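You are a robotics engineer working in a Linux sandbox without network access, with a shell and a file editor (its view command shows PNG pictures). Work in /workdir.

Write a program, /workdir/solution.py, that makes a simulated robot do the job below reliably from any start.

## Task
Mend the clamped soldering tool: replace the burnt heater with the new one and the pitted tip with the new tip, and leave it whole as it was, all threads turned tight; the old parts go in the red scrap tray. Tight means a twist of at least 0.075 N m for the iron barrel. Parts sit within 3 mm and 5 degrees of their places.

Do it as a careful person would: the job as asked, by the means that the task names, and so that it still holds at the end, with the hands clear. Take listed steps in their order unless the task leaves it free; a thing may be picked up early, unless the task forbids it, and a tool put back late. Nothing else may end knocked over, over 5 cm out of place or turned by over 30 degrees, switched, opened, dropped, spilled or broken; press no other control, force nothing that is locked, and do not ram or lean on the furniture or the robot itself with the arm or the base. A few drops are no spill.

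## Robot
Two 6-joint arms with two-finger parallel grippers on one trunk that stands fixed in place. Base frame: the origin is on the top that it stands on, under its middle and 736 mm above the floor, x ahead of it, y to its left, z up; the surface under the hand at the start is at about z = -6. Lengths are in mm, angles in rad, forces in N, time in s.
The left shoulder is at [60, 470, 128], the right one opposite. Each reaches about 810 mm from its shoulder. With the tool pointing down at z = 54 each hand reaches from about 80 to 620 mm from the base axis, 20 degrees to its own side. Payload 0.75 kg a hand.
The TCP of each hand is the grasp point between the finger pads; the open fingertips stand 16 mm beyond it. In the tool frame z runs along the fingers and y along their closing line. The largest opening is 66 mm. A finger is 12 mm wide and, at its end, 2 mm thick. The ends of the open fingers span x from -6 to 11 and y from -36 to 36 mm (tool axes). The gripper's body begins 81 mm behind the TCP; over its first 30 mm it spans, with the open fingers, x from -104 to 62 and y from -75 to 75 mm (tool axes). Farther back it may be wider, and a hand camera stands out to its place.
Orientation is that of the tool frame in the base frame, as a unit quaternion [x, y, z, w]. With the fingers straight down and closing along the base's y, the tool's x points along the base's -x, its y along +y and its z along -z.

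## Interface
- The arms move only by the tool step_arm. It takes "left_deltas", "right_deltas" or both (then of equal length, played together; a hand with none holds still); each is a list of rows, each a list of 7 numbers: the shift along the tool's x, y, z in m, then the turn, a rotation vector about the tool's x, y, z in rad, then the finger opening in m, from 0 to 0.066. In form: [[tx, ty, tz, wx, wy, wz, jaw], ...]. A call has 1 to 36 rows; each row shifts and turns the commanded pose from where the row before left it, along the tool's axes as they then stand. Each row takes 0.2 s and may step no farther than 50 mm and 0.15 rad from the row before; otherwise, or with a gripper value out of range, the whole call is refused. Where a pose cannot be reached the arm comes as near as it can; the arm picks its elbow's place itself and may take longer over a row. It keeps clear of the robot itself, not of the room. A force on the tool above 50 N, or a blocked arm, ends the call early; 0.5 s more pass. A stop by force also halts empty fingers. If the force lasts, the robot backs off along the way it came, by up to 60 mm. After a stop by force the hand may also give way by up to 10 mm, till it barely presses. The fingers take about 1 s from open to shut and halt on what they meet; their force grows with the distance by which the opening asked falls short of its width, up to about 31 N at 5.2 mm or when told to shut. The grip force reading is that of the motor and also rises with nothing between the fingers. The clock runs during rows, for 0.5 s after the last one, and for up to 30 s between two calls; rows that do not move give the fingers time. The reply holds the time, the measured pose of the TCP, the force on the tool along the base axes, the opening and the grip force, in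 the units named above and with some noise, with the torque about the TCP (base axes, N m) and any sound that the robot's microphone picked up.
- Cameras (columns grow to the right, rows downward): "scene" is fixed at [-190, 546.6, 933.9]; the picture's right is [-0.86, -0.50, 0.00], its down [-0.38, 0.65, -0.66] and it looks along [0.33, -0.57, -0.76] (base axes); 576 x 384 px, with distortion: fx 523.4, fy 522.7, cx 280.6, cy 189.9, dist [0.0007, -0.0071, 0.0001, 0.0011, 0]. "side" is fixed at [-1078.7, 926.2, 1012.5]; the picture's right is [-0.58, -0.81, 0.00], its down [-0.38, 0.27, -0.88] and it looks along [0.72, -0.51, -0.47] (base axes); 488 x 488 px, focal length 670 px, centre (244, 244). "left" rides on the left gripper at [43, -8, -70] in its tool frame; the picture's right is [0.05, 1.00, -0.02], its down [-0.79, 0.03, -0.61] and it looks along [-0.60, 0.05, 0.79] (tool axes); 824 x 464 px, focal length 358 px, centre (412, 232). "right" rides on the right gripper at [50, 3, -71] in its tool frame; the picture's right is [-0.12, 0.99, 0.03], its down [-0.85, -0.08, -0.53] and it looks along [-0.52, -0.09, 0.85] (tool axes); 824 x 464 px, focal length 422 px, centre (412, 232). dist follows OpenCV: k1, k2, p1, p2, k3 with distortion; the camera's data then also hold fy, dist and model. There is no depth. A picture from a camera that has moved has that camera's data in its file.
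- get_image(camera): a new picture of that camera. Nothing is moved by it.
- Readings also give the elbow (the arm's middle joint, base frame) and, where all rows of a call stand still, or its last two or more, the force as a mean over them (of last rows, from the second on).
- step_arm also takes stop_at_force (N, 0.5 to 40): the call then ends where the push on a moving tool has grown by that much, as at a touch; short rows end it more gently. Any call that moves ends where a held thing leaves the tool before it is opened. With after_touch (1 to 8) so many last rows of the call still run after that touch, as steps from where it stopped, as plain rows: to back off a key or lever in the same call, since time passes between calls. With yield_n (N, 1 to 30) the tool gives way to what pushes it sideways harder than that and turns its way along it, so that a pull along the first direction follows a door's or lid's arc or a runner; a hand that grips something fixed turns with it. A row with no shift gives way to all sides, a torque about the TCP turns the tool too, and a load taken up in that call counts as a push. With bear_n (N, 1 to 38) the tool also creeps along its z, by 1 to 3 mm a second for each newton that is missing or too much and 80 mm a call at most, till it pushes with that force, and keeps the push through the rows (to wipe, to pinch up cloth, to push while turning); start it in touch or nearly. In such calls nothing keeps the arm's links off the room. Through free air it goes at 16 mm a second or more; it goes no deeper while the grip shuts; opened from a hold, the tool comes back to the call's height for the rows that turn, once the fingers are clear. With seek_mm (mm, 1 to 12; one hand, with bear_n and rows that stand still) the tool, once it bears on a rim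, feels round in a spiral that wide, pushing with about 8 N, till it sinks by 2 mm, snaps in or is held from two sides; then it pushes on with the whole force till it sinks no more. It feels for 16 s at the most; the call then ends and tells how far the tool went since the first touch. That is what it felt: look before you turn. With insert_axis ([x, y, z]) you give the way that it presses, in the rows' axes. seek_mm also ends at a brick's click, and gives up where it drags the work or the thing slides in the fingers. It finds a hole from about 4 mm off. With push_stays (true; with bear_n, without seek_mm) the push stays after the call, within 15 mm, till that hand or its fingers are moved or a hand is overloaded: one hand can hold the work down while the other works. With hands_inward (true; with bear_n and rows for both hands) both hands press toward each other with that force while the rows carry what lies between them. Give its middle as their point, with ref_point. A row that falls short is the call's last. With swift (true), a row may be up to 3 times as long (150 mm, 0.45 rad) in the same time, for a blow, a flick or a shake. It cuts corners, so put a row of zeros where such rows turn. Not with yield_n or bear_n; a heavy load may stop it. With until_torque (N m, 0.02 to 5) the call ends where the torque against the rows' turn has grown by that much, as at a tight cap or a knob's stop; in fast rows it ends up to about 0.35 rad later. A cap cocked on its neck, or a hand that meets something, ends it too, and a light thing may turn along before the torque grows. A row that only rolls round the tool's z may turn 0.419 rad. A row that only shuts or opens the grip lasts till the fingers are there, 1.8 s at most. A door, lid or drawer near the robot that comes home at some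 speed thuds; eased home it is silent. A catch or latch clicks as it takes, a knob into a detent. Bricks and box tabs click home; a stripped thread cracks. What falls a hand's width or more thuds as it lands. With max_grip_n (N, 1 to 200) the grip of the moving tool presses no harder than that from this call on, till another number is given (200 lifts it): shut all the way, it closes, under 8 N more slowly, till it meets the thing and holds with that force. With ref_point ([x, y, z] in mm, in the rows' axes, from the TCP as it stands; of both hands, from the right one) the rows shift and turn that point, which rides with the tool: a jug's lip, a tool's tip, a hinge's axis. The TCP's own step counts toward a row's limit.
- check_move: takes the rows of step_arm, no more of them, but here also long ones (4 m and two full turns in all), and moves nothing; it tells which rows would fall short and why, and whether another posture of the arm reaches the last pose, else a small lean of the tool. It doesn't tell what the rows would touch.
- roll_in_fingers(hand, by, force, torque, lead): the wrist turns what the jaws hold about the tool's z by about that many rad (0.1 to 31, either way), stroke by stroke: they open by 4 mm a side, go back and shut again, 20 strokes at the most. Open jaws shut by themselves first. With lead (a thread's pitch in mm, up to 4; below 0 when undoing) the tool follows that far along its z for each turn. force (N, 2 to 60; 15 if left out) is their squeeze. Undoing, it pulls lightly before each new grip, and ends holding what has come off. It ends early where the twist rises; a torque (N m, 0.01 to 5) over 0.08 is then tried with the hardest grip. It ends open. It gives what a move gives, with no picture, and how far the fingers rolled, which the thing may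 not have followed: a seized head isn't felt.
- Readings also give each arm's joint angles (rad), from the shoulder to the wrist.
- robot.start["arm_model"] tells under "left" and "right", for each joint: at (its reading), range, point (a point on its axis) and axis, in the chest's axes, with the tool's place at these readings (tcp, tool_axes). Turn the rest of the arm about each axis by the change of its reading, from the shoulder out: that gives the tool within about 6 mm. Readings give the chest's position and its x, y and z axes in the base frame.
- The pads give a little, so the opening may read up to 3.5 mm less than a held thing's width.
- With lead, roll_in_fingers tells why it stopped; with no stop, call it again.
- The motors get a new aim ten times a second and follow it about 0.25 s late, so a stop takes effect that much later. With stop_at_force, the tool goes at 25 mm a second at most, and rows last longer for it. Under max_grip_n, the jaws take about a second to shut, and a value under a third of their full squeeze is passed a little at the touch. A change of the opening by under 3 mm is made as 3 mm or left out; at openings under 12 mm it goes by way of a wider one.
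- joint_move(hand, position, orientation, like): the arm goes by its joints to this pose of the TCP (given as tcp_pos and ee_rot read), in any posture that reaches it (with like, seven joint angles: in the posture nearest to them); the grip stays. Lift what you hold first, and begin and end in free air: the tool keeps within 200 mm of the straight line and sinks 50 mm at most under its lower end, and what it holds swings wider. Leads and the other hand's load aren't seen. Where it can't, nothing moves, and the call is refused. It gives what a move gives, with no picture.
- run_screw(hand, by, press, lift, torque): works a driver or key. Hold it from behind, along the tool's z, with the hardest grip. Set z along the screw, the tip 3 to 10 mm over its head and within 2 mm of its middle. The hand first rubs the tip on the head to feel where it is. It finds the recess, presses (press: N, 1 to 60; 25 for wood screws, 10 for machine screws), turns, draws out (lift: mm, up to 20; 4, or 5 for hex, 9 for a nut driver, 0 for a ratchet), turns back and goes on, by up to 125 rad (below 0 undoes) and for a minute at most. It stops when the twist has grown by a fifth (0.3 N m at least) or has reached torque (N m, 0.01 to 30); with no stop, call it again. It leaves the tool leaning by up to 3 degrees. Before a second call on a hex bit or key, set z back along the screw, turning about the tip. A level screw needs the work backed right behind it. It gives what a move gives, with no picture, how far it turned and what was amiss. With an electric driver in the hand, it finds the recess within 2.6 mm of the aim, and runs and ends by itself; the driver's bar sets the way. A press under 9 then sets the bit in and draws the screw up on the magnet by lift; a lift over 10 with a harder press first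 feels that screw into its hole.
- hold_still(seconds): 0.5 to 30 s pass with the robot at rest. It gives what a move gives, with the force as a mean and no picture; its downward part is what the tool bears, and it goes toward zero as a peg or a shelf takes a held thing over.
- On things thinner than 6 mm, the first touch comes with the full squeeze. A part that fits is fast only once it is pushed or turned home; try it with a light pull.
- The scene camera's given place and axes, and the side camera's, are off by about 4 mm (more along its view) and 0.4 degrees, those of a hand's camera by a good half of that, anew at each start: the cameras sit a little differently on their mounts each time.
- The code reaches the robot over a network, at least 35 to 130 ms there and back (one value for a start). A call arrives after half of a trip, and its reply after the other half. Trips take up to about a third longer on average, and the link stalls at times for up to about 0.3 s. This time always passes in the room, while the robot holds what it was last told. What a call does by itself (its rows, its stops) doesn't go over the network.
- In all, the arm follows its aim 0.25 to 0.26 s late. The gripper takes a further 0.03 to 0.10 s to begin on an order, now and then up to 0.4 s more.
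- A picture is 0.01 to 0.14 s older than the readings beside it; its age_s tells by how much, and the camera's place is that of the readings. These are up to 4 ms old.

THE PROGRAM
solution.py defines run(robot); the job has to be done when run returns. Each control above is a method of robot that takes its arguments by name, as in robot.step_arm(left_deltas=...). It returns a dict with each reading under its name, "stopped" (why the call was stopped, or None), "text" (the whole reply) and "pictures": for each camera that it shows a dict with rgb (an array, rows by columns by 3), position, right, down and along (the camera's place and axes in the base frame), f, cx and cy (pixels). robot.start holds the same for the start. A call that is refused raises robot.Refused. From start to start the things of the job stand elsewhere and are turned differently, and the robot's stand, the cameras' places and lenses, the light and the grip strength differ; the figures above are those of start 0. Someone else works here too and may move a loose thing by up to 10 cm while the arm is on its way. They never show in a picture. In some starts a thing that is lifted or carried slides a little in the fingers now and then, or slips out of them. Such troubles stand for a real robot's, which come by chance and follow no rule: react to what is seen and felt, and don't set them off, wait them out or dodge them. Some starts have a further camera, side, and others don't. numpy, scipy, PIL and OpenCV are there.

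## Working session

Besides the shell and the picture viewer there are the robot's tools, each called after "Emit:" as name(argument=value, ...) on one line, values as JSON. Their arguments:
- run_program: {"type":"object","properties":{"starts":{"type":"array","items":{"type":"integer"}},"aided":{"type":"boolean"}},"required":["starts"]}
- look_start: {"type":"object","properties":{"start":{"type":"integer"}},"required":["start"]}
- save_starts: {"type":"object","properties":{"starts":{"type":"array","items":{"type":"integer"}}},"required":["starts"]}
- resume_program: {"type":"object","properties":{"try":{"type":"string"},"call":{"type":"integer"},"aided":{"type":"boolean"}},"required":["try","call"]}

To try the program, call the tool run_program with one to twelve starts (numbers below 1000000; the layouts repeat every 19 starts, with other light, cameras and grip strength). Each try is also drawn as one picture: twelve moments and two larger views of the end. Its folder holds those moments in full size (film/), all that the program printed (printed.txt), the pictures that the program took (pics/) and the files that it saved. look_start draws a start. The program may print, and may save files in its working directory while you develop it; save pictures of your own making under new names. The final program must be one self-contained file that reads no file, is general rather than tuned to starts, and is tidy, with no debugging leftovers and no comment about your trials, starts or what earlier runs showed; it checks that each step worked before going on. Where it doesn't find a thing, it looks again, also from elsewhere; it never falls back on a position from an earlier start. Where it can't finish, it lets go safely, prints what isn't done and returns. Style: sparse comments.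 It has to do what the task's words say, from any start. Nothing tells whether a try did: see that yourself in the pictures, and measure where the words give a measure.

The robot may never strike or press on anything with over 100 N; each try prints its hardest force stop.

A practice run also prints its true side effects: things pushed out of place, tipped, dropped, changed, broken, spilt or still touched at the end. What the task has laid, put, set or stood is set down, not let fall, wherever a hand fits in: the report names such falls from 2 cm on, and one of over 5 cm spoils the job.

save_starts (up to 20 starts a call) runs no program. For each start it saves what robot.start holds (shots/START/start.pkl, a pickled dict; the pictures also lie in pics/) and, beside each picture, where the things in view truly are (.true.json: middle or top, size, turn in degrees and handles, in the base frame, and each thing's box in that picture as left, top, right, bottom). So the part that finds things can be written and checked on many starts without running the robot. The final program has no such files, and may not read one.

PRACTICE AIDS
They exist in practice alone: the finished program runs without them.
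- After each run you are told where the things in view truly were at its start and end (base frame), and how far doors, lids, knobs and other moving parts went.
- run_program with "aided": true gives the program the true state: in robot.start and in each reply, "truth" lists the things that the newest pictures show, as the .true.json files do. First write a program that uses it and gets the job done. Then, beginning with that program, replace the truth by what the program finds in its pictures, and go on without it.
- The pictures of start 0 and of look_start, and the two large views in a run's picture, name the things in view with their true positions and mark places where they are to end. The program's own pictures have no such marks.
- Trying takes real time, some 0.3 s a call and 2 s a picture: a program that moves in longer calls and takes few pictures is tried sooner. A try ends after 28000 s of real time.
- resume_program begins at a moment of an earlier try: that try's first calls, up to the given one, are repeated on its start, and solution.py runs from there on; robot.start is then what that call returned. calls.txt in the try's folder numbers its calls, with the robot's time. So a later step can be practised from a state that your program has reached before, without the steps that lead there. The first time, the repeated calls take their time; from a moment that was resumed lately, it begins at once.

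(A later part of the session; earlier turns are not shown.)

View /workdir/dev/m0.png

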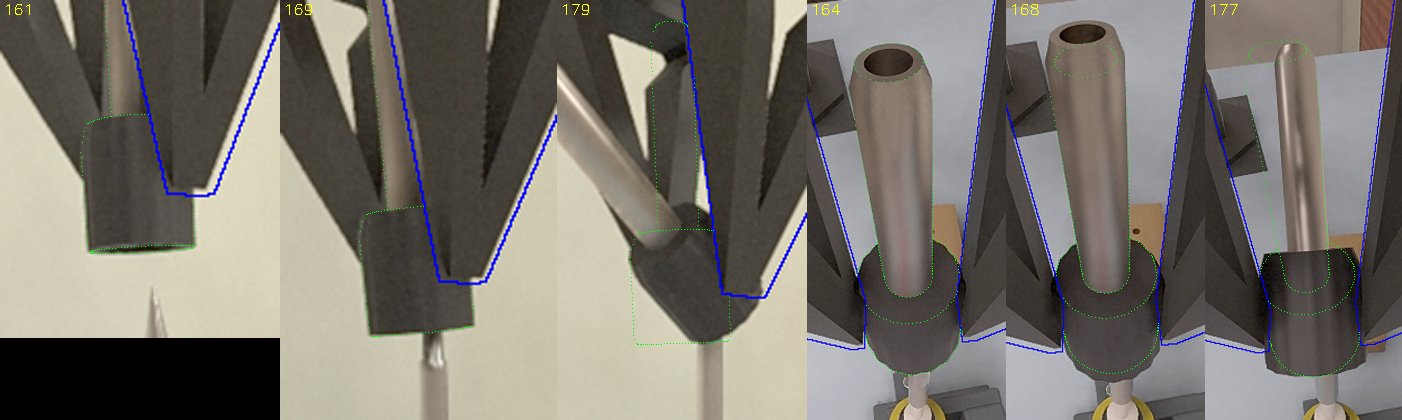

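```bash
cd /workdir/dev && ls src && wc -l src/* && cat build.sh ed.py lg.sh sm.sh && cat src/a_head.py src/b_view.py src/c_solid.py src/d_parts.py
```

```text
a_head.py
b_view.py
c_solid.py
d_parts.py
e_world.py
f_arm.py
g_room.py
m_bench.py
n_job.py
   57 src/a_head.py
  131 src/b_view.py
  191 src/c_solid.py
   14 src/d_parts.py
  126 src/e_world.py
  277 src/f_arm.py
   96 src/g_room.py
  177 src/m_bench.py
  317 src/n_job.py
 1386 total
#!/bin/bash
# build.sh [extra.py] : dev build;  build.sh final : clean build
cd /workdir/dev
if [ "$1" = final ]; then cat src/[a-y]_*.py | grep -v '# dev$' > ../solution.py
else cat src/a_head.py devlib.py $(ls src/[b-y]_*.py) $1 devtail.py > ../solution.py; fi
python3 -m py_compile ../solution.py
def sub(f,a,b):
    f='/workdir/dev/'+(f if '.' in f else __import__('glob').glob('src/'+f+'_*')[0]); s=open(f).read(); assert s.count(a)==1,(f,a,s.count(a)); open(f,'w').write(s.replace(a,b))
def block(f,start,end,new):
    f='/workdir/dev/'+(f if '.' in f else __import__('glob').glob('src/'+f+'_*')[0]); s=open(f).read(); assert s.count(start)==1,(f,start,s.count(start)); i=s.index(start); j=s.index(end,i+len(start)) if end else len(s)
    open(f,'w').write(s[:i]+new+s[j:])
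#!/bin/bash
# lg.sh run [from] [to] [grep]
awk -v a=${2:-0} -v b=${3:-99999} '{n=substr($1,2)+0; if(n>=a&&n<=b)print}' /workdir/runs/$1/log.txt | grep -v "stops so far" | grep -E "${4:-.}" | tr -s ' ' | sed 's/\[ /[/g; s/ \]/]/g' | cut -c1-${W:-170}
#!/bin/bash
# sm.sh runprefix [grep] : short summary
for d in /workdir/runs/$1*; do r=$(basename $d); echo "== $r"; /workdir/dev/lg.sh $r 0 9999 "${2:->>|seize|TROUBLE|CRASH|fitted|gap}" | sed 's/stopped in row \([0-9]*\) (\([a-z]*\) hand)/r\1/; s/step_arm None//; s/ \[.stopped.*//' | grep -v "heard: pop\|heard: snap"; grep -A30 CRASH $d/log.txt | tail -4; done
"""Mend a clamped soldering iron: new heater, new tip, barrel tight, old parts in the scrap tray."""
import itertools
from collections import namedtuple

import cv2
import numpy as np
from scipy.spatial.transform import Rotation

UP = np.array([0.0, 0.0, 1.0])


class Trouble(Exception):
    """A step that could not be done."""


def unit(v):
    v = np.asarray(v, float)
    return v / np.maximum(np.linalg.norm(v, axis=-1, keepdims=True), 1e-12)


def norm(v):
    return float(np.linalg.norm(v))


def level(v):
    return np.array([v[0], v[1], 0.0])


def heading(angle):
    return np.array([np.cos(angle), np.sin(angle), 0.0])


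def bearing(v):
    return float(np.arctan2(v[1], v[0]))


def turn(vector):
    return cv2.Rodrigues(np.asarray(vector, float))[0]


def turn_vector(matrix):
    return Rotation.from_matrix(matrix).as_rotvec()


def swing(a, b):
    """The least rotation that takes direction a to direction b."""
    c = np.cross(a, b)
    return turn(unit(c) * np.arctan2(norm(c), a @ b))


def lean(azimuth, tilt, roll=0.0):
    """Tool axes for fingers that point down, leaning by tilt toward azimuth."""
    z = np.sin(tilt) * heading(azimuth) - np.cos(tilt) * UP
    x = -np.cos(tilt) * heading(azimuth) - np.sin(tilt) * UP
    return np.column_stack([x, np.cross(z, x), z]) @ turn(roll * UP)


class View:
    """A picture with its camera; hidden marks the pixels that the own fingers cover."""

    def __init__(self, picture, place=None, axes=None):
        self.rgb = np.ascontiguousarray(picture["rgb"])
        self.smooth = cv2.GaussianBlur(self.rgb.astype(np.float32), (0, 0), 0.6)
        self.focal = np.array([picture["f"], picture.get("fy", picture["f"])], float)
        self.centre = np.array([picture["cx"], picture["cy"]], float) - 0.5
        self.dist = np.array(picture["dist"], float) if "dist" in picture else None
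        self.place = np.array(picture["position"], float) if place is None else place
        self.axes = unit([picture[k] for k in ("right", "down", "along")]) if axes is None else axes
        self.hidden = np.zeros(self.rgb.shape[:2], np.uint8)
        self._edges = None

    def project(self, points):
        local = (points - self.place) @ self.axes.T
        xy = local[..., :2] / np.maximum(local[..., 2:], 1.0)
        if self.dist is not None:
            k1, k2, p1, p2, k3 = self.dist
            x, y = xy[..., 0], xy[..., 1]
            r2 = np.minimum(x * x + y * y, 1.5)
            gain = 1 + r2 * (k1 + r2 * (k2 + r2 * k3))
            xy = np.stack([x * gain + 2 * p1 * x * y + p2 * (r2 + 2 * x * x),
                           y * gain + 2 * p2 * x * y + p1 * (r2 + 2 * y * y)], -1)
        return xy * self.focal + self.centre

    def ray(self, uv):
        xy = (np.asarray(uv, float) - self.centre) / self.focal
        if self.dist is not None:
            xy = cv2.undistortPoints(xy.reshape(-1, 1, 2), np.eye(3), self.dist).reshape(xy.shape)
        return unit(xy @ self.axes[:2] + self.axes[2])

    def uprights(self, doubt):
        return [unit(UP + by * self.axes[0]) for by in (-doubt, 0, doubt)]

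    def lookup(self, image, uv, outside=0):
        u, v = np.moveaxis(np.round(np.clip(uv, -9, 9999)).astype(int), -1, 0)
        rows, columns = image.shape[:2]
        values = image[np.clip(v, 0, rows - 1), np.clip(u, 0, columns - 1)]
        inside = (u >= 2) & (v >= 2) & (u < columns - 2) & (v < rows - 2)
        return np.where(inside[..., None] if image.ndim == 3 else inside, values, outside)

    def shows(self, uv):
        return self.lookup(self.hidden, uv, 1) == 0

    def trace(self, points, tangents):
        """Pixels of outline points, and the outline's normals there."""
        uv = self.project(points)
        along = unit(self.project(points + 0.05 * tangents) - uv)
        return uv, along[:, ::-1] * (1, -1)

    def nearest_edges(self, uv, normals, reach):
        """Offset along each normal to the likeliest edge, and that edge's clearness (0 to 1)."""
        steps = np.arange(-np.ceil(4 * reach) - 4, np.ceil(4 * reach) + 5) / 2
        along = normals[:, ::-1] * (1, -1)
        grid = (uv[None, :, None] + normals[None, :, None] * steps[:, None]
                + along[None, :, None] * np.array([-1.5, 0, 1.5])[:, None, None, None])
        grid = grid.reshape(-1, len(steps), 2).astype(np.float32)
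        strips = cv2.remap(self.smooth, grid, None, cv2.INTER_CUBIC, borderMode=cv2.BORDER_REPLICATE)
        strips = strips.reshape(3, len(uv), len(steps), 3)
        mean = strips.mean(0)
        across = np.linalg.norm(mean[:, 2:] - mean[:, :-2], axis=2)
        askew = np.linalg.norm(strips[2] - strips[0], axis=2)[:, 2:-2] / 3
        before, at, after = across[:, :-2], across[:, 1:-1], across[:, 2:]
        shift = steps[2:-2] + 0.25 * np.clip((after - before) / np.maximum(2 * at - before - after, 1e-6), -1, 1)
        strength = np.maximum(at - 2 * askew, 0) ** 2 * ((at >= before) & (at > after))
        clear = strength / (strength + (2.0 + 0.03 * mean[:, 2:-2].mean(2)) ** 2)
        best = np.argmax(clear * strength ** 0.1 * np.exp(-0.5 * (shift / reach) ** 2), 1)
        rows = np.arange(len(uv))
        return shift[rows, best], clear[rows, best]

    def edge_maps(self):
        """Half-size maps of how clear an edge is, for eight directions of its normal."""
        if self._edges is None:
            image = cv2.GaussianBlur(self.smooth, (0, 0), 0.7)
            gx, gy = cv2.Sobel(image, -1, 1, 0, scale=0.125), cv2.Sobel(image, -1, 0, 1, scale=0.125)
            xx, xy, yy = (gx * gx).sum(2), (gx * gy).sum(2), (gy * gy).sum(2)
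            floor = (1.5 + 0.025 * image.mean(2)) ** 2
            self._edges = []
            for angle in np.arange(8) * np.pi / 8:
                c, s = float(np.cos(angle)), float(np.sin(angle))
                across = np.maximum(c * c * xx + 2 * c * s * xy + s * s * yy, 0)
                strength = np.maximum(np.sqrt(across) - 1.5 * np.sqrt(np.maximum(xx + yy - across, 0)), 0) ** 2
                clear = strength / (strength + floor)
                clear[self.hidden > 0] = 0.2
                self._edges.append(cv2.blur(clear, (3, 3))[::2, ::2])
        return self._edges

    def slide(self, uv, normals, span):
        """How well an outline meets edges at each shift up to span pixels, in steps of two."""
        half = int(span / 2) + 1
        maps = self.edge_maps()
        rows, columns = maps[0].shape
        bins = np.round(np.arctan2(normals[:, 1], normals[:, 0]) * 8 / np.pi).astype(int) % 8
        total = np.zeros((2 * half + 1, 2 * half + 1), np.float32)
        for (u, v), k in zip(np.round(np.clip(uv, -9999, 9999) / 2).astype(int) - half, bins):
            u0, u1 = max(u, 0), min(u + 2 * half + 1, columns)
            v0, v1 = max(v, 0), min(v + 2 * half + 1, rows)
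            if u0 < u1 and v0 < v1:
                total[v0 - v:v1 - v, u0 - u:u1 - u] += maps[k][v0:v1, u0:u1] - 0.2
        return total / max(len(uv), 1) + 0.2, 2 * np.arange(-half, half + 1)


def fit_edges(views, outline, x, spread, reaches=(3.0, 2.0, 1.4, 1.0, 0.8)):
    """Fit the parameters x (expected: zero, within spread) of an outline to the edges in the views.

    outline(view, x) gives pixels, normals and visibility. Returns x, its covariance and the
    share of the visible outline that lies on edges.
    """
    x, spread = np.array(x, float), np.asarray(spread, float)
    for reach in reaches:
        info, pull = np.diag(spread ** -2), -x / spread ** 2
        hits = count = 0
        for view in views:
            uv, normals, seen = outline(view, x)
            seen = seen & view.shows(uv)
            if not seen.any():
                continue
            uv, normals = uv[seen], normals[seen]
            slopes = np.column_stack([((outline(view, x + step, False)[0][seen] - uv) * normals).sum(1) / step.max()
                                      for step in np.diag(spread * 1e-3)])
            offsets, clear = view.nearest_edges(uv, normals, reach)
            weights = clear / (1 + (offsets / (0.7 * reach)) ** 2) ** 2 / max(reach, 0.8) ** 2
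            info += slopes.T @ (slopes * weights[:, None])
            pull += slopes.T @ (weights * offsets)
            hits += (clear * np.exp(-0.5 * offsets ** 2)).sum()
            count += len(uv)
        x = x + np.linalg.solve(info, pull)
    return x, np.linalg.inv(info), hits / (count + 5)


class Solid:
    """A round part. Its profile lists (radius, height, sharp rim?) from below, in mm at size 1."""

    def __init__(self, profile, low=-np.inf, high=np.inf, pitch=1.0):
        self.profile = profile
        self.radii, self.heights = np.array(profile, float).T[:2]
        sides, rims = [], []
        for (r0, h0, _), (r1, h1, _) in zip(profile, profile[1:]):
            count = int((h1 - h0) / pitch)
            for t in (np.arange(1, count) / max(count, 1)):
                sides += [(r0 + t * (r1 - r0), h0 + t * (h1 - h0), (r1 - r0) / (h1 - h0), s) for s in (-1, 1)]
        for r, h, sharp in profile:
            count = 2 * max(int(np.pi * r / pitch * 1.3), 1)
            rims += [(r, h, 2 * np.pi * i / count) for i in range(count) if sharp]
        self.sides = np.array([s for s in sides if low <= s[1] <= high]).reshape(-1, 4)
        self.rims = np.array([s for s in rims if low <= s[1] <= high]).reshape(-1, 3)
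        self.middle, self.lowest = float(self.sides[:, 1].mean()), max(low, self.heights[0])

    def contour(self, eye, foot, axis, size, swell=0.0):
        """Points and tangents of the outline as seen from eye, and which of them exist."""
        height = (eye - foot) @ axis
        out = eye - foot - height * axis
        front = unit(out)
        side = np.cross(axis, front)
        r, h, slope, sign = self.sides.T
        cosine = (r * size + slope * (height - h * size)) / max(norm(out), 1e-6)
        angles = np.r_[sign * np.arccos(np.clip(cosine, -1, 1)), self.rims[:, 2]][:, None]
        spokes = np.cos(angles) * front + np.sin(angles) * side
        r, h = np.r_[r, self.rims[:, 0]][:, None], np.r_[h, self.rims[:, 1]][:, None]
        points = foot + size * ((r + swell) * spokes + h * axis)
        tangents = np.cos(angles) * side - np.sin(angles) * front
        tangents[:len(slope)] = unit(axis + slope[:, None] * spokes[:len(slope)])
        valid = np.abs((unit(points - eye) * tangents).sum(1)) < 0.96
        valid[:len(slope)] = np.abs(cosine) < 0.95
        return points, tangents, valid

    def covers(self, eye, points, foot, axis, size, margin):
        """Which points the solid hides from eye."""
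        steps = np.geomspace(0.5, 70, 28)[:, None, None]
        local = (points + unit(eye - points) * steps - foot) / size
        h = local @ axis
        r = np.sqrt(np.maximum((local ** 2).sum(-1) - h ** 2, 0))
        return (r < np.interp(h, self.heights, self.radii, -9, -9) + margin).any(0)


class Sighting:
    """Where a solid was seen: its foot and axis, and how well it matched (0 to 1)."""

    def __init__(self, solid, foot, axis, size, match=0.0):
        self.solid, self.foot, self.axis, self.size, self.match = solid, foot, axis, size, match
        self.cov = None

    def at(self, height):
        return self.foot + self.axis * height * self.size

    def moved(self, x, basis):
        """Shifted by x[:3] and tipped about its middle by x[3:5]."""
        axis = unit(self.axis + x[3:5] @ basis)
        middle = self.at(self.solid.middle) + x[:3]
        return Sighting(self.solid, middle - axis * self.solid.middle * self.size, axis, self.size)

    def outline(self, view, screens=None, swell=0.0):
        pose = (self.foot, self.axis, self.size)
        points, tangents, seen = self.solid.contour(view.place, *pose, swell)
        if screens is not None:
            seen &= ~self.solid.covers(view.place, points, *pose, swell - 0.15)
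            for other in screens:
                seen &= ~other.solid.covers(view.place, points, other.foot, other.axis, other.size, 0.3)
        return (*view.trace(points, tangents), seen)

    def showing(self, view, screens):
        uv, _, seen = self.outline(view, screens)
        return int((seen & view.shows(uv)).sum())


def locate(view, guess, shift, tilt, screens=(), depth=None, tries=5):
    """Find a solid in a view, about shift mm (depth mm along the view) and tilt rad from a guess."""
    middle = guess.at(guess.solid.middle)
    distance = norm(middle - view.place)
    sight = unit(middle - view.place)
    across = unit(np.cross(sight, guess.axis))
    basis = np.array([across, np.cross(guess.axis, across)])
    frame = np.array([across, np.cross(across, sight), sight])
    spread = np.array([shift, shift, depth or shift, tilt, tilt, 0.05 + 0.0003 * distance])

    def posed(x):
        return guess.moved(np.r_[x[:3] @ frame, x[3:5]], basis)

    def outline(view, x, full=True):
        return posed(x).outline(view, screens if full else None, x[5])

    per_mm = view.focal[0] / distance
    half_length = max(np.ptp(guess.solid.sides[:, 1]) * per_mm / 2, 10.0)
    to_pixels = (view.project(middle + frame[:2]) - view.project(middle)).T
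    if abs(np.linalg.det(to_pixels)) < 1e-3 or not view.shows(outline(view, np.zeros(6))[0]).any():
        return Sighting(guess.solid, guess.foot, guess.axis, guess.size)

    def ladder(limit, step):
        return step * np.arange(-round(limit / step), round(limit / step) + 1)

    candidates = []
    for lean_by in ladder(2.2 * tilt, 3 / half_length):
        for deeper in ladder(2.2 * spread[2], 5 * distance / half_length):
            x = np.array([0, 0, deeper, lean_by, 0.0, 0.0])
            uv, normals, seen = outline(view, x)
            scores, steps = view.slide(uv[seen], normals[seen], 2.6 * shift * per_mm)
            moves = np.stack(np.meshgrid(steps, steps), -1) @ np.linalg.inv(to_pixels).T * (1 + deeper / distance)
            scores = scores - 0.006 * ((moves ** 2).sum(-1) / shift ** 2 + ((x / spread) ** 2).sum())
            peaks = np.argwhere(scores >= cv2.dilate(scores, np.ones((5, 5))))
            for i, j in sorted(peaks, key=lambda p: -scores[p[0], p[1]])[:3]:
                candidates.append((scores[i, j], np.r_[moves[i, j], x[2:]]))
    best = None
    for _, x in sorted(candidates, key=lambda c: -c[0])[:tries]:
        x, cov, match = fit_edges([view], outline, x, spread)
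        merit = match - 0.008 * ((x / spread) ** 2).sum()
        if best is None or merit > best[0]:
            best = merit, x, match, cov[:5, :5]
    found = posed(best[1])
    found.match, found.cov = best[2:]
    return found


def search(view, solid, feet, axes, size, shift, tilt, depth, screens=(), tries=4):
    """Find a solid whose foot is near one of many places, and whose axis is near one of several."""
    maps = np.array(view.edge_maps())
    r, h, _, sign = solid.sides[::2 * (len(solid.sides) // 90) + 1].T
    scores = np.zeros((len(axes), len(feet)))
    for score, axis in zip(scores, axes):
        side = unit(np.cross(axis, view.place - feet))[:, None]
        uv = view.project(feet[:, None] + size * (h[:, None] * axis + (r * sign)[:, None] * side))
        along = view.project(feet + axis * h[-1]) - view.project(feet + axis * h[0])
        bins = np.round(np.arctan2(along[:, 1], along[:, 0]) * 8 / np.pi + 4).astype(int) % 8
        for k in set(bins):
            score[bins == k] = view.lookup(maps[k], uv[bins == k] / 2, 0.1).mean(1)
    best = Sighting(solid, np.zeros(3), UP, size)
    for _ in range(tries if len(feet) else 0):
        i, j = np.unravel_index(scores.argmax(), scores.shape)
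        seen = locate(view, Sighting(solid, feet[j], axes[i], size), shift, tilt, screens, depth, 2)
        uv, _, facing = seen.outline(view, screens)
        seen.match *= min(1.0, 1.25 * view.shows(uv[facing]).sum() / (facing.sum() + 1))
        best = max(best, seen, key=lambda sighting: sighting.match)
        scores[:, np.linalg.norm(feet - feet[j], axis=1) < 3 * shift] = 0
    return best


def finger_outline(opening):
    """Points and tangents, in the tool frame, along the edges of both fingers."""
    points, tangents = [], []
    for a, b, count in (((8.3, -0.14, 15.3), (-1.5, -0.14, 15.4), 10),
                        ((-1.5, -0.14, 15.3), (-21.6, 5.47, -40), 30),
                        ((8.3, 2.0, 15.3), (15.4, 17.37, -20), 24)):
        for side in (-1, 1):
            start, end = (np.array([a, b]) + (0, opening / 2, 0)) * (1, side, 1)
            points.append(start + np.linspace(0.12, 0.88, count)[:, None] * (end - start))
            tangents.append(np.tile(unit(end - start), (count, 1)))
    return np.vstack(points), np.vstack(tangents)


def fit_mount(pictures, openings, place, axes):
    """Correct a hand camera's place and axes (tool frame) by where it sees its own fingers."""
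    views = {View(picture, place, axes): finger_outline(opening) for picture, opening in zip(pictures, openings)}

    def outline(view, x, full=True):
        points, tangents = views[view]
        spin = turn(x[3:])
        return (*view.trace((points - x[:3] - place) @ spin + place, tangents @ spin), np.ones(len(points), bool))

    fits = []
    for view in views:
        for deeper in (-5, -2.5, 0, 2.5, 5):
            x = np.r_[axes[2] * deeper, 0, 0, 0]
            scores, steps = view.slide(*outline(view, x)[:2], 40)
            i, j = np.unravel_index(scores.argmax(), scores.shape)
            x[:3] -= (axes[0] * steps[j] + axes[1] * steps[i]) * 85 / view.focal[0]
            fits.append(fit_edges(views, outline, x, [2.5] * 3 + [0.004] * 3, (8, 5, 3, 2, 1.4, 1, 1)))
    x, _, match = max(fits, key=lambda fit: fit[2])
    return place + x[:3], axes @ turn(x[3:]).T, match


def finger_mask(view, position, axes, opening, sides=(-1, 1)):
    """Mark the pixels that the fingers of a hand at this pose cover."""
    blade = [(9, -0.2, 16), (9, 2.6, 16), (-2.2, -0.2, 16), (-2.2, 2.6, 16), (-29, 7.3, -60), (-29, 36, -60),
             (24.5, 7.3, -60), (24.5, 36, -60)]
    loop = [(x, y, z) for x, z in ((17, -30), (23.5, -40), (27, -47), (27, -55), (22, -62)) for y in (6.5, 38)]
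    for side in sides:
        for corners in (blade, loop):
            points = position + ((np.array(corners) + (0, opening / 2, 0)) * (1, side, 1)) @ axes.T
            hull = cv2.convexHull(np.clip(view.project(points), -9999, 9999).astype(np.int32))
            cv2.fillConvexPoly(view.hidden, hull, 1)


# Heights count from the handle's shoulder, with each part in its place.
HANDLE = [(11.25, -44, 0), (11.25, -23, 0), (10.03, -22.9, 0), (10.25, -12.8, 0), (13.0, -5.5, 0), (13.0, 0, 1)]
THREAD = [(8.35, 0, 0), (8.35, 9, 0), (6.8, 10.6, 0)]
PIN = [(2.0, 1, 1), (2.5, 2, 0), (2.5, 10.6, 0)]
COLLAR = [(5.75, 10.6, 1), (5.75, 21.45, 1), (2.1, 22.6, 0)]
ROD = [(2.1, 72.4, 0), (1.4, 73.3, 1)]
TIP = [(3.35, 46.9, 1), (3.35, 75, 0), (2.55, 76.2, 0), (2.55, 82.6, 0), (0.44, 94.4, 1)]
BARREL = [(12.81, 0, 1), (12.81, 23.35, 0), (11.19, 28.0, 1), (5.3, 28.0, 1), (5.3, 76.5, 0), (4.06, 79, 1)]
WHOLE = Solid(HANDLE + [(12.81, 0, 0)] + BARREL[1:] + [(2.7, 79, 1)] + TIP[3:])
HEATER = Solid(PIN + COLLAR + ROD, low=10.6)
BARE = Solid(HANDLE + THREAD)
SHOULDER_HEIGHT = 150.0
```

```bash
cd /workdir/dev && cat src/e_world.py src/f_arm.py
```

```text
class World:
    """A Kalman filter over the arms' reading errors, the parts' size and the things' places."""

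    def __init__(self):
        self.x, self.cov, self.slots = np.zeros(0), np.zeros((0, 0)), {}

    def put(self, name, value, spread):
        value = np.atleast_1d(value)
        if name not in self.slots:
            self.slots[name] = slice(len(self.x), len(self.x) + len(value))
            self.x, self.cov = np.r_[self.x, value], np.pad(self.cov, (0, len(value)))
        slot = self.slots[name]
        self.x[slot], self.cov[slot], self.cov[:, slot] = value, 0, 0
        self.blur(name, spread)

    def blur(self, name, spread):
        slot = self.slots[name]
        self.cov[slot, slot] += np.eye(slot.stop - slot.start) * np.square(spread)

    def __getitem__(self, name):
        return self.x[self.slots[name]].copy()

    @property
    def size(self):
        return float(self["size"][0])

    def slopes(self, function):
        x, columns = self.x, []
        value = function()
        for step in np.eye(len(x)) * 1e-5:
            self.x = x + step
            columns.append((function() - value) / 1e-5)
        self.x = x
        return value, np.column_stack(columns)

    def spread(self, function):
        slopes = self.slopes(function)[1]
        return np.sqrt(np.diag(slopes @ self.cov @ slopes.T))

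    def surprise(self, misfit, noise):
        value, slopes = self.slopes(misfit)
        return float(value @ np.linalg.solve(slopes @ self.cov @ slopes.T + noise, value))

    def learn(self, misfit, noise):
        """Move the estimates so that misfit() comes within its noise (a covariance) of zero."""
        prior = self.x
        for _ in range(3):
            value, slopes = self.slopes(misfit)
            gain = self.cov @ slopes.T @ np.linalg.inv(slopes @ self.cov @ slopes.T + noise)
            self.x = prior - gain @ (value + slopes @ (prior - self.x))
        self.cov = self.cov - gain @ slopes @ self.cov
        self.cov = (self.cov + self.cov.T) / 2


class Thing:
    """A round part whose middle and axis the filter follows, in the room or in a hand."""

    def __init__(self, world, name, solid, loose=True):
        self.world, self.name, self.solid, self.pivot = world, name, solid, solid.middle
        self.low, self.high = solid.heights[[0, -1]]
        self.holder, self.loose = None, loose

    def put(self, foot, spread, tilt, axis=UP, holder=None):
        middle, self.holder = foot + axis * self.pivot * self.world.size, holder
        if holder:
            position, tool = holder.pose()
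            middle, axis = (middle - position) @ tool, axis @ tool
        self.world.put(self.name, np.r_[middle, axis], 0.0)
        self.blur(spread, tilt)

    def blur(self, spread, tilt):
        self.world.blur(self.name, np.r_[np.ones(3) * spread, np.ones(3) * tilt])

    def guess(self):
        middle, axis = self.world[self.name].reshape(2, 3)
        if self.holder:
            position, tool = self.holder.pose()
            middle, axis = position + tool @ middle, tool @ axis
        axis, size = unit(axis), self.world.size
        return Sighting(self.solid, middle - axis * self.pivot * size, axis, size)

    def at(self, height):
        return self.guess().at(height)


class Chain:
    """The six turning joints of an arm."""

    JOINTS = [0, 1, 3, 4, 5, 6]

    def __init__(self, model, chest):
        self.at, self.limits, self.points, axes = (np.array(model[k], float)[self.JOINTS]
                                                   for k in ("at", "range", "point", "axis"))
        self.axes, self.points, self.tcp = unit(axes), self.points + chest, np.array(model["tcp"]) + chest
        self.tool = Rotation.from_matrix(np.array(model["tool_axes"]).T).as_matrix()

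    def links(self, q):
        spin, shift, points, axes = np.eye(3), np.zeros(3), [], []
        for point, axis, angle in zip(self.points, self.axes, q - self.at):
            points.append(spin @ point + shift)
            axes.append(spin @ axis)
            spin = spin @ turn(axis * angle)
            shift = points[-1] - spin @ point
        return spin @ self.tcp + shift, spin @ self.tool, np.array(points), np.array(axes)

    def pose(self, q):
        return self.links(q)[:2]

    def jacobian(self, q, point=np.zeros(3)):
        position, tool, points, axes = self.links(q)
        return np.vstack([np.cross(axes, position + tool @ point - points).T, axes.T])

    def solve(self, position, tool, q):
        """Joint angles near q for a pose, and by how many mm they miss it."""
        weights = np.repeat([1.0, 200.0], 3)
        for _ in range(40):
            now, axes, points, spins = self.links(q)
            error = np.r_[position - now, cv2.Rodrigues(tool @ axes.T)[0][:, 0]] * weights
            if norm(error) < 0.01:
                break
            jacobian = np.vstack([np.cross(spins, now - points).T, spins.T]) * weights[:, None]
            step = np.linalg.solve(jacobian.T @ jacobian + 4 * np.eye(6), jacobian.T @ error)
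            q = np.clip(q + step * min(1.0, 0.4 / np.abs(step).max()), *self.limits.T)
        return q, norm(error)


PINCH = np.array([1.5, 0.0, 6.0])
PLAIN = 70  # mm of outline by which a thing can be told from its background


class Arm:
    """One arm, steered by its joints so that their friction can be made up for."""

    FRICTION = np.array([0.0028, 0.0175, 0.0062, 0.0035, 0.0065, 0.003])
    STIFFNESS = np.array([155, 125, 300, 62, 105, 12.6]) * 1000
    JUMP = np.array([0.0015, 0.006, 0.004, 0.004, 0.0045, 0.004])

    def __init__(self, robot, name, world):
        self.robot, self.name, self.world = robot, name, world
        start = robot.start
        self.chain = Chain(start["arm_model"][name], np.array(start["chest position"]))
        self.base = level(self.chain.points[0])
        world.put(name + " joints", np.zeros(6), np.radians([1.0, 0.8, 0.8, 2.5, 1.8, 2.5]))
        world.put(name + " shift", [0, 0, -2.0], 2.5)
        self.read(start)
        self.aim, self.aimed = self.chain.pose(self.q), self.q
        self.jaw, self.load, self.mount_match = 66.0, None, 0.0
        self.slack, self.friction, self.way = np.zeros(6), self.FRICTION.copy(), np.zeros(6)
        camera = View(start["pictures"][name])
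        position, tool = self.aim
        self.told_mount = self.mount = (camera.place - position) @ tool, camera.axes @ tool

    def read(self, reply):
        self.reply = reply
        self.opening = reply[self.name + "_opening"]
        self.wrench = np.r_[reply[self.name + "_ft_force"], reply[self.name + "_ft_torque"]]
        self.q = self.chain.solve(np.array(reply[self.name + "_tcp_pos"]),
                                  Rotation.from_quat(reply[self.name + "_ee_rot"]).as_matrix(),
                                  np.array(reply[self.name + "_joint angles"])[Chain.JOINTS])[0]

    def pose(self, q=None):
        """Where the tool truly is, as far as is known."""
        position, tool = self.chain.pose((self.q if q is None else q) + self.world[self.name + " joints"])
        return position + self.world[self.name + " shift"], tool

    def solve(self, position, tool, q=None):
        offsets = self.world[self.name + " joints"]
        q, miss = self.chain.solve(position - self.world[self.name + " shift"], tool,
                                   (self.q if q is None else q) + offsets)
        return q - offsets, miss

    def call(self, method, **options):
        before = self.q
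        self.read(getattr(self.robot, method)(**options))
        travel = np.abs(self.q - before)
        self.world.blur(self.name + " joints", np.minimum(travel, 0.002) + 0.004 * travel)
        self.world.blur(self.name + " shift", 0.1 + min(2.5 * norm(travel), 1.5))
        return self.reply["stopped"]

    def command(self, aims, rest=1, **options):
        """Send the motors through these joint angles, one row each."""
        rows, poses = [], []
        position, tool = self.aim
        for q in aims:
            goal, axes = self.chain.pose(q)
            shift, spin = goal - position, turn_vector(tool.T @ axes)
            parts = int(max(norm(shift) / 49, norm(spin) / 0.148)) + 1
            for _ in range(parts):
                rows.append([*(shift @ tool / 1000 / parts), *(spin / parts), self.jaw / 1000])
                tool = tool @ turn(spin / parts)
            position = goal
        rows += [[0.0] * 6 + [self.jaw / 1000]] * rest
        if len(aims):
            self.aim, self.aimed = (position, axes), aims[-1]
        for i in range(0, len(rows), 36):
            if self.call("step_arm", **{self.name + "_deltas": np.array(rows[i:i + 36]).tolist()}, **options):
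                self.resync()
                break
        return self.reply["stopped"]

    def resync(self):
        self.aim, self.aimed, self.slack, self.way = self.chain.pose(self.q), self.q, np.zeros(6), np.zeros(6)

    def follow(self, path, learn=True, lift=0.0, **options):
        """Go through joint angles, with each aim ahead of its joint by that joint's friction."""
        way, last, aims = np.zeros(6), self.q, []
        turned, load = self.q.copy(), self.chain.jacobian(self.q)[2] * lift / self.STIFFNESS
        for q in path:
            now = np.where(np.abs(q - last) > 2e-4, np.sign(q - last), way)
            turned = np.where(now != way, last, turned)
            way, last = now, np.where(np.abs(q - last) > 2e-4, q, last)
            aims.append(q + np.clip(self.slack + way * self.friction + load, -0.108, 0.108))
        stopped = self.command(aims, **options)
        if learn and not stopped:
            moved = (self.q - turned) * way > 0.002
            short = (path[-1] - self.q) * moved
            reversed_ = moved & (way == -self.way)
            self.friction = np.clip(self.friction + 0.25 * short * way * reversed_,
                                    0.4 * self.FRICTION, 2.5 * self.FRICTION)
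            self.slack += short * np.where(reversed_, 0.35, 0.6)
            self.way = np.where(moved, way, self.way)
        return stopped

    def line(self, position, tool, pace):
        start, axes = self.pose()
        spin = turn_vector(tool @ axes.T)
        count = int(max(norm(position - start), 200 * norm(spin)) / pace) + 1
        path = [self.q]
        for t in np.arange(1, count + 1) / count:
            path.append(self.solve(start + t * (position - start), turn(t * spin) @ axes, path[-1])[0])
        return path[1:]

    def move(self, position, tool, pace=25.0, **options):
        return self.follow(self.line(position, tool, pace), **options)

    def settle(self, position, tool, within=(0.8, 1.5, 0.015), point=np.zeros(3), above=0.0, tries=8):
        """Nudge single joints until a point of the tool is within (sideways, upward, turned) of its goal.

        Up is along the shoulder's arc, so that sink() can then cover the last way, above.
        """
        arc = self.chain.jacobian(self.q, point)[:3, 1]
        arc, shear = arc / arc[2], np.eye(6)
        shear[:2, 2] = -arc[:2]
        weights = shear / np.array([within[0], within[0], within[1], within[2], within[2], 4 * within[2]])[:, None]
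        urge = np.zeros(6)
        for attempt in range(tries + 1):
            now, axes = self.pose()
            error = weights @ np.r_[position + arc * above - now - axes @ point, turn_vector(tool @ axes.T)]
            if norm(error) < 1 or attempt == tries:
                note("settle", self.name, attempt, np.linalg.solve(weights @ np.linalg.inv(shear), error) * [1, 1, 1, 57, 57, 57])  # dev
                return norm(error) < 1
            jacobian = weights @ self.chain.jacobian(self.q, point)
            choices = []
            for used in itertools.product((False, True), repeat=6):
                used, step = np.array(used), np.zeros(6)
                if used.any():
                    step[used] = np.linalg.lstsq(jacobian[:, used], error, rcond=None)[0]
                    jump = np.sign(step) * np.maximum(np.abs(step), self.JUMP)
                    scatter = jacobian[:, used] * 0.5 * self.JUMP[used]
                    choices.append((norm(error - jacobian @ jump) ** 2 + norm(scatter) ** 2, step))
            step = min(choices, key=lambda choice: choice[0])[1]
            way, before = np.sign(step), self.q
            urge = np.where(urge * way > 0, urge, 0)
            self.command([before + step + self.slack + way * self.friction + urge])
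            moved = (self.q - before) * way > 0.0012
            self.slack += np.where(moved, 0.4 * (before + step + urge - self.q), 0)
            urge = np.where(moved, 0, 1.3 * urge + 0.5 * way * self.JUMP)

    def sink(self, depth):
        """Go down by the shoulder alone, while friction keeps the other joints still; tells how far it went."""
        height, count = self.pose()[0][2], int(abs(depth) / 2) + 1
        step = -np.eye(6)[1] * depth / self.chain.jacobian(self.q)[2, 1] / count
        self.follow([self.q + step * (i + 1) for i in range(count)], learn=False)
        note("sink", depth, height - self.pose()[0][2], self.wrench)  # dev
        return height - self.pose()[0][2]

    def drive(self, position, tool, most, step=5.0):
        """Go straight up or down in short steps, with up to most newtons where something resists."""
        way, force = np.sign(position[2] - self.pose()[0][2]), 0.0
        while force <= most:
            left = way * (position[2] - self.pose()[0][2])
            if left < 1.5:
                return True
            if self.move(position - UP * way * (left - min(left + 1, 3.0 if force else step)), tool, 2.5,
                         learn=False, lift=way * force):
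                return False
            gained = left - way * (position[2] - self.pose()[0][2])
            note("drive", force, gained, self.pose()[0] - position, self.wrench, self.opening)  # dev
            if way < 0 and "snap" in str(self.reply.get("heard")):
                return True
            force = force + 4 if gained < 1.2 else 0.0 if gained > 5 else force
        return False

    def relax(self):
        self.command([self.q + self.slack])

    def roll(self, angle, pace=0.4, **options):
        """Turn about the tool's z by the last joint alone."""
        count = int(abs(angle) / pace) + 1
        self.aim = self.aim[0], self.aim[1] @ turn(UP * angle)
        self.aimed = self.aimed + np.eye(6)[5] * angle * np.sign(self.chain.axes[5] @ self.chain.tool[:, 2])
        rows = [[0.0] * 5 + [float(angle / count), self.jaw / 1000]] * count
        if self.call("step_arm", **{self.name + "_deltas": rows}, **options):
            self.resync()
        return self.reply["stopped"]

    def grip(self, jaw, **options):
        self.jaw = float(jaw)
        self.command([], rest=2, **options)

    def release(self, jaw):
        self.load = None
        self.relax()
        self.grip(jaw)

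    def held_point(self, height):
        position, tool = self.pose()
        return (self.load.at(height) - position) @ tool

    def upright(self, tool):
        """The tool axes near these with which the load stands upright."""
        return swing(tool @ (self.load.guess().axis @ self.pose()[1]), UP) @ tool

    def look(self, other=None):
        picture = self.robot.get_image(camera=self.name)["pictures"][self.name]
        view = View(picture)
        tool = Rotation.from_matrix(view.axes.T @ self.told_mount[1]).as_matrix()
        self.q = self.chain.solve(view.place - tool @ self.told_mount[0], tool, self.q)[0]
        self.world.blur(self.name + " shift", 0.3)
        view.place, view.axes = self.camera()
        finger_mask(view, *self.pose(), self.opening)
        if other:
            position, tool = other.pose()
            finger_mask(view, position, tool, other.opening, [np.sign((view.place - position) @ tool[:, 1])])
        return view

    def look_past_load(self):
        view = self.look()
        if self.load:
            uv = np.clip(self.load.guess().outline(view, swell=2.0)[0], -9999, 9999).astype(np.int32)
            cv2.fillConvexPoly(view.hidden, cv2.convexHull(uv), 1)
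        return view

    def camera(self):
        position, tool = self.pose()
        return position + tool @ self.mount[0], self.mount[1] @ tool.T

    def calibrate(self):
        pictures, openings = [], []
        for jaw in (30, 66):
            self.grip(jaw)
            pictures.append(self.robot.get_image(camera=self.name)["pictures"][self.name])
            openings.append(self.opening)
        *mount, match = fit_mount(pictures, openings, *self.told_mount)
        if match > self.mount_match:
            self.mount, self.mount_match = mount, match

    def sight(self, thing, view=None, screens=()):
        """Find a thing near where it is expected, and learn from where it shows."""
        world, view = self.world, view or self.look()
        guess, screens = thing.guess(), [screen.guess() for screen in screens]

        def in_camera():
            (place, axes), now = self.camera(), thing.guess()
            return np.r_[axes @ (now.at(thing.solid.middle) - place) / now.size, axes @ now.axis]

        spread, far = world.spread(in_camera), norm(in_camera()[:3])
        shift, tilt = 1.2 * spread[:3].max() + 1.0, 1.2 * spread[3:].max() + 0.01
        seen = locate(view, guess, shift, tilt, screens, max(shift, 0.04 * far))
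        if seen.match < 0.62 and guess.showing(view, screens) > PLAIN:
            wider = locate(view, guess, shift + 4, tilt + (0.1 if thing.holder else 0.03), screens, shift + 0.06 * far)
            seen = wider if wider.match > max(seen.match + 0.1, 0.55) else seen
        showing = seen.showing(view, screens)
        note("sight", self.name, thing.name, round(seen.match, 2), showing, seen.at(thing.solid.middle) - thing.at(thing.solid.middle), np.degrees(seen.axis[:2]), spread[:3], world.size, view=view, seen=[seen])  # dev
        if seen.match < 0.45 or showing < 25:
            return False
        middle, axis = view.axes @ (seen.at(thing.solid.middle) - view.place) / seen.size, view.axes @ seen.axis
        across = unit(np.cross(middle, axis))
        frame = np.array([across, np.cross(across, unit(middle)), unit(middle)])

        def misfit():
            now = in_camera()
            return np.r_[frame @ (now[:3] - middle), np.array([across, np.cross(axis, across)]) @ (now[3:] - axis)]

        slender = far / np.ptp(thing.solid.sides[:, 1])
        floor = [0.05 + 0.0007 * far, 0.1 + 0.0012 * far, 0.005 * far * slender, 0.0015 * slender, 0.012 * slender]
        noise = np.diag(np.square(floor)) + 4 * seen.cov
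        for _ in range(12):
            if world.surprise(misfit, noise) < 16:
                break
            note("surprise", world.surprise(misfit, noise))  # dev
            if showing < PLAIN or seen.match < 0.55:
                return False
            if thing.holder is not self:
                world.blur(self.name + " shift", 1.5)
                world.blur(self.name + " joints", 0.005)
            if thing.loose:
                thing.blur(2.0, 0.04)
        world.learn(misfit, noise)
        view.place, view.axes = self.camera()
        return True
```

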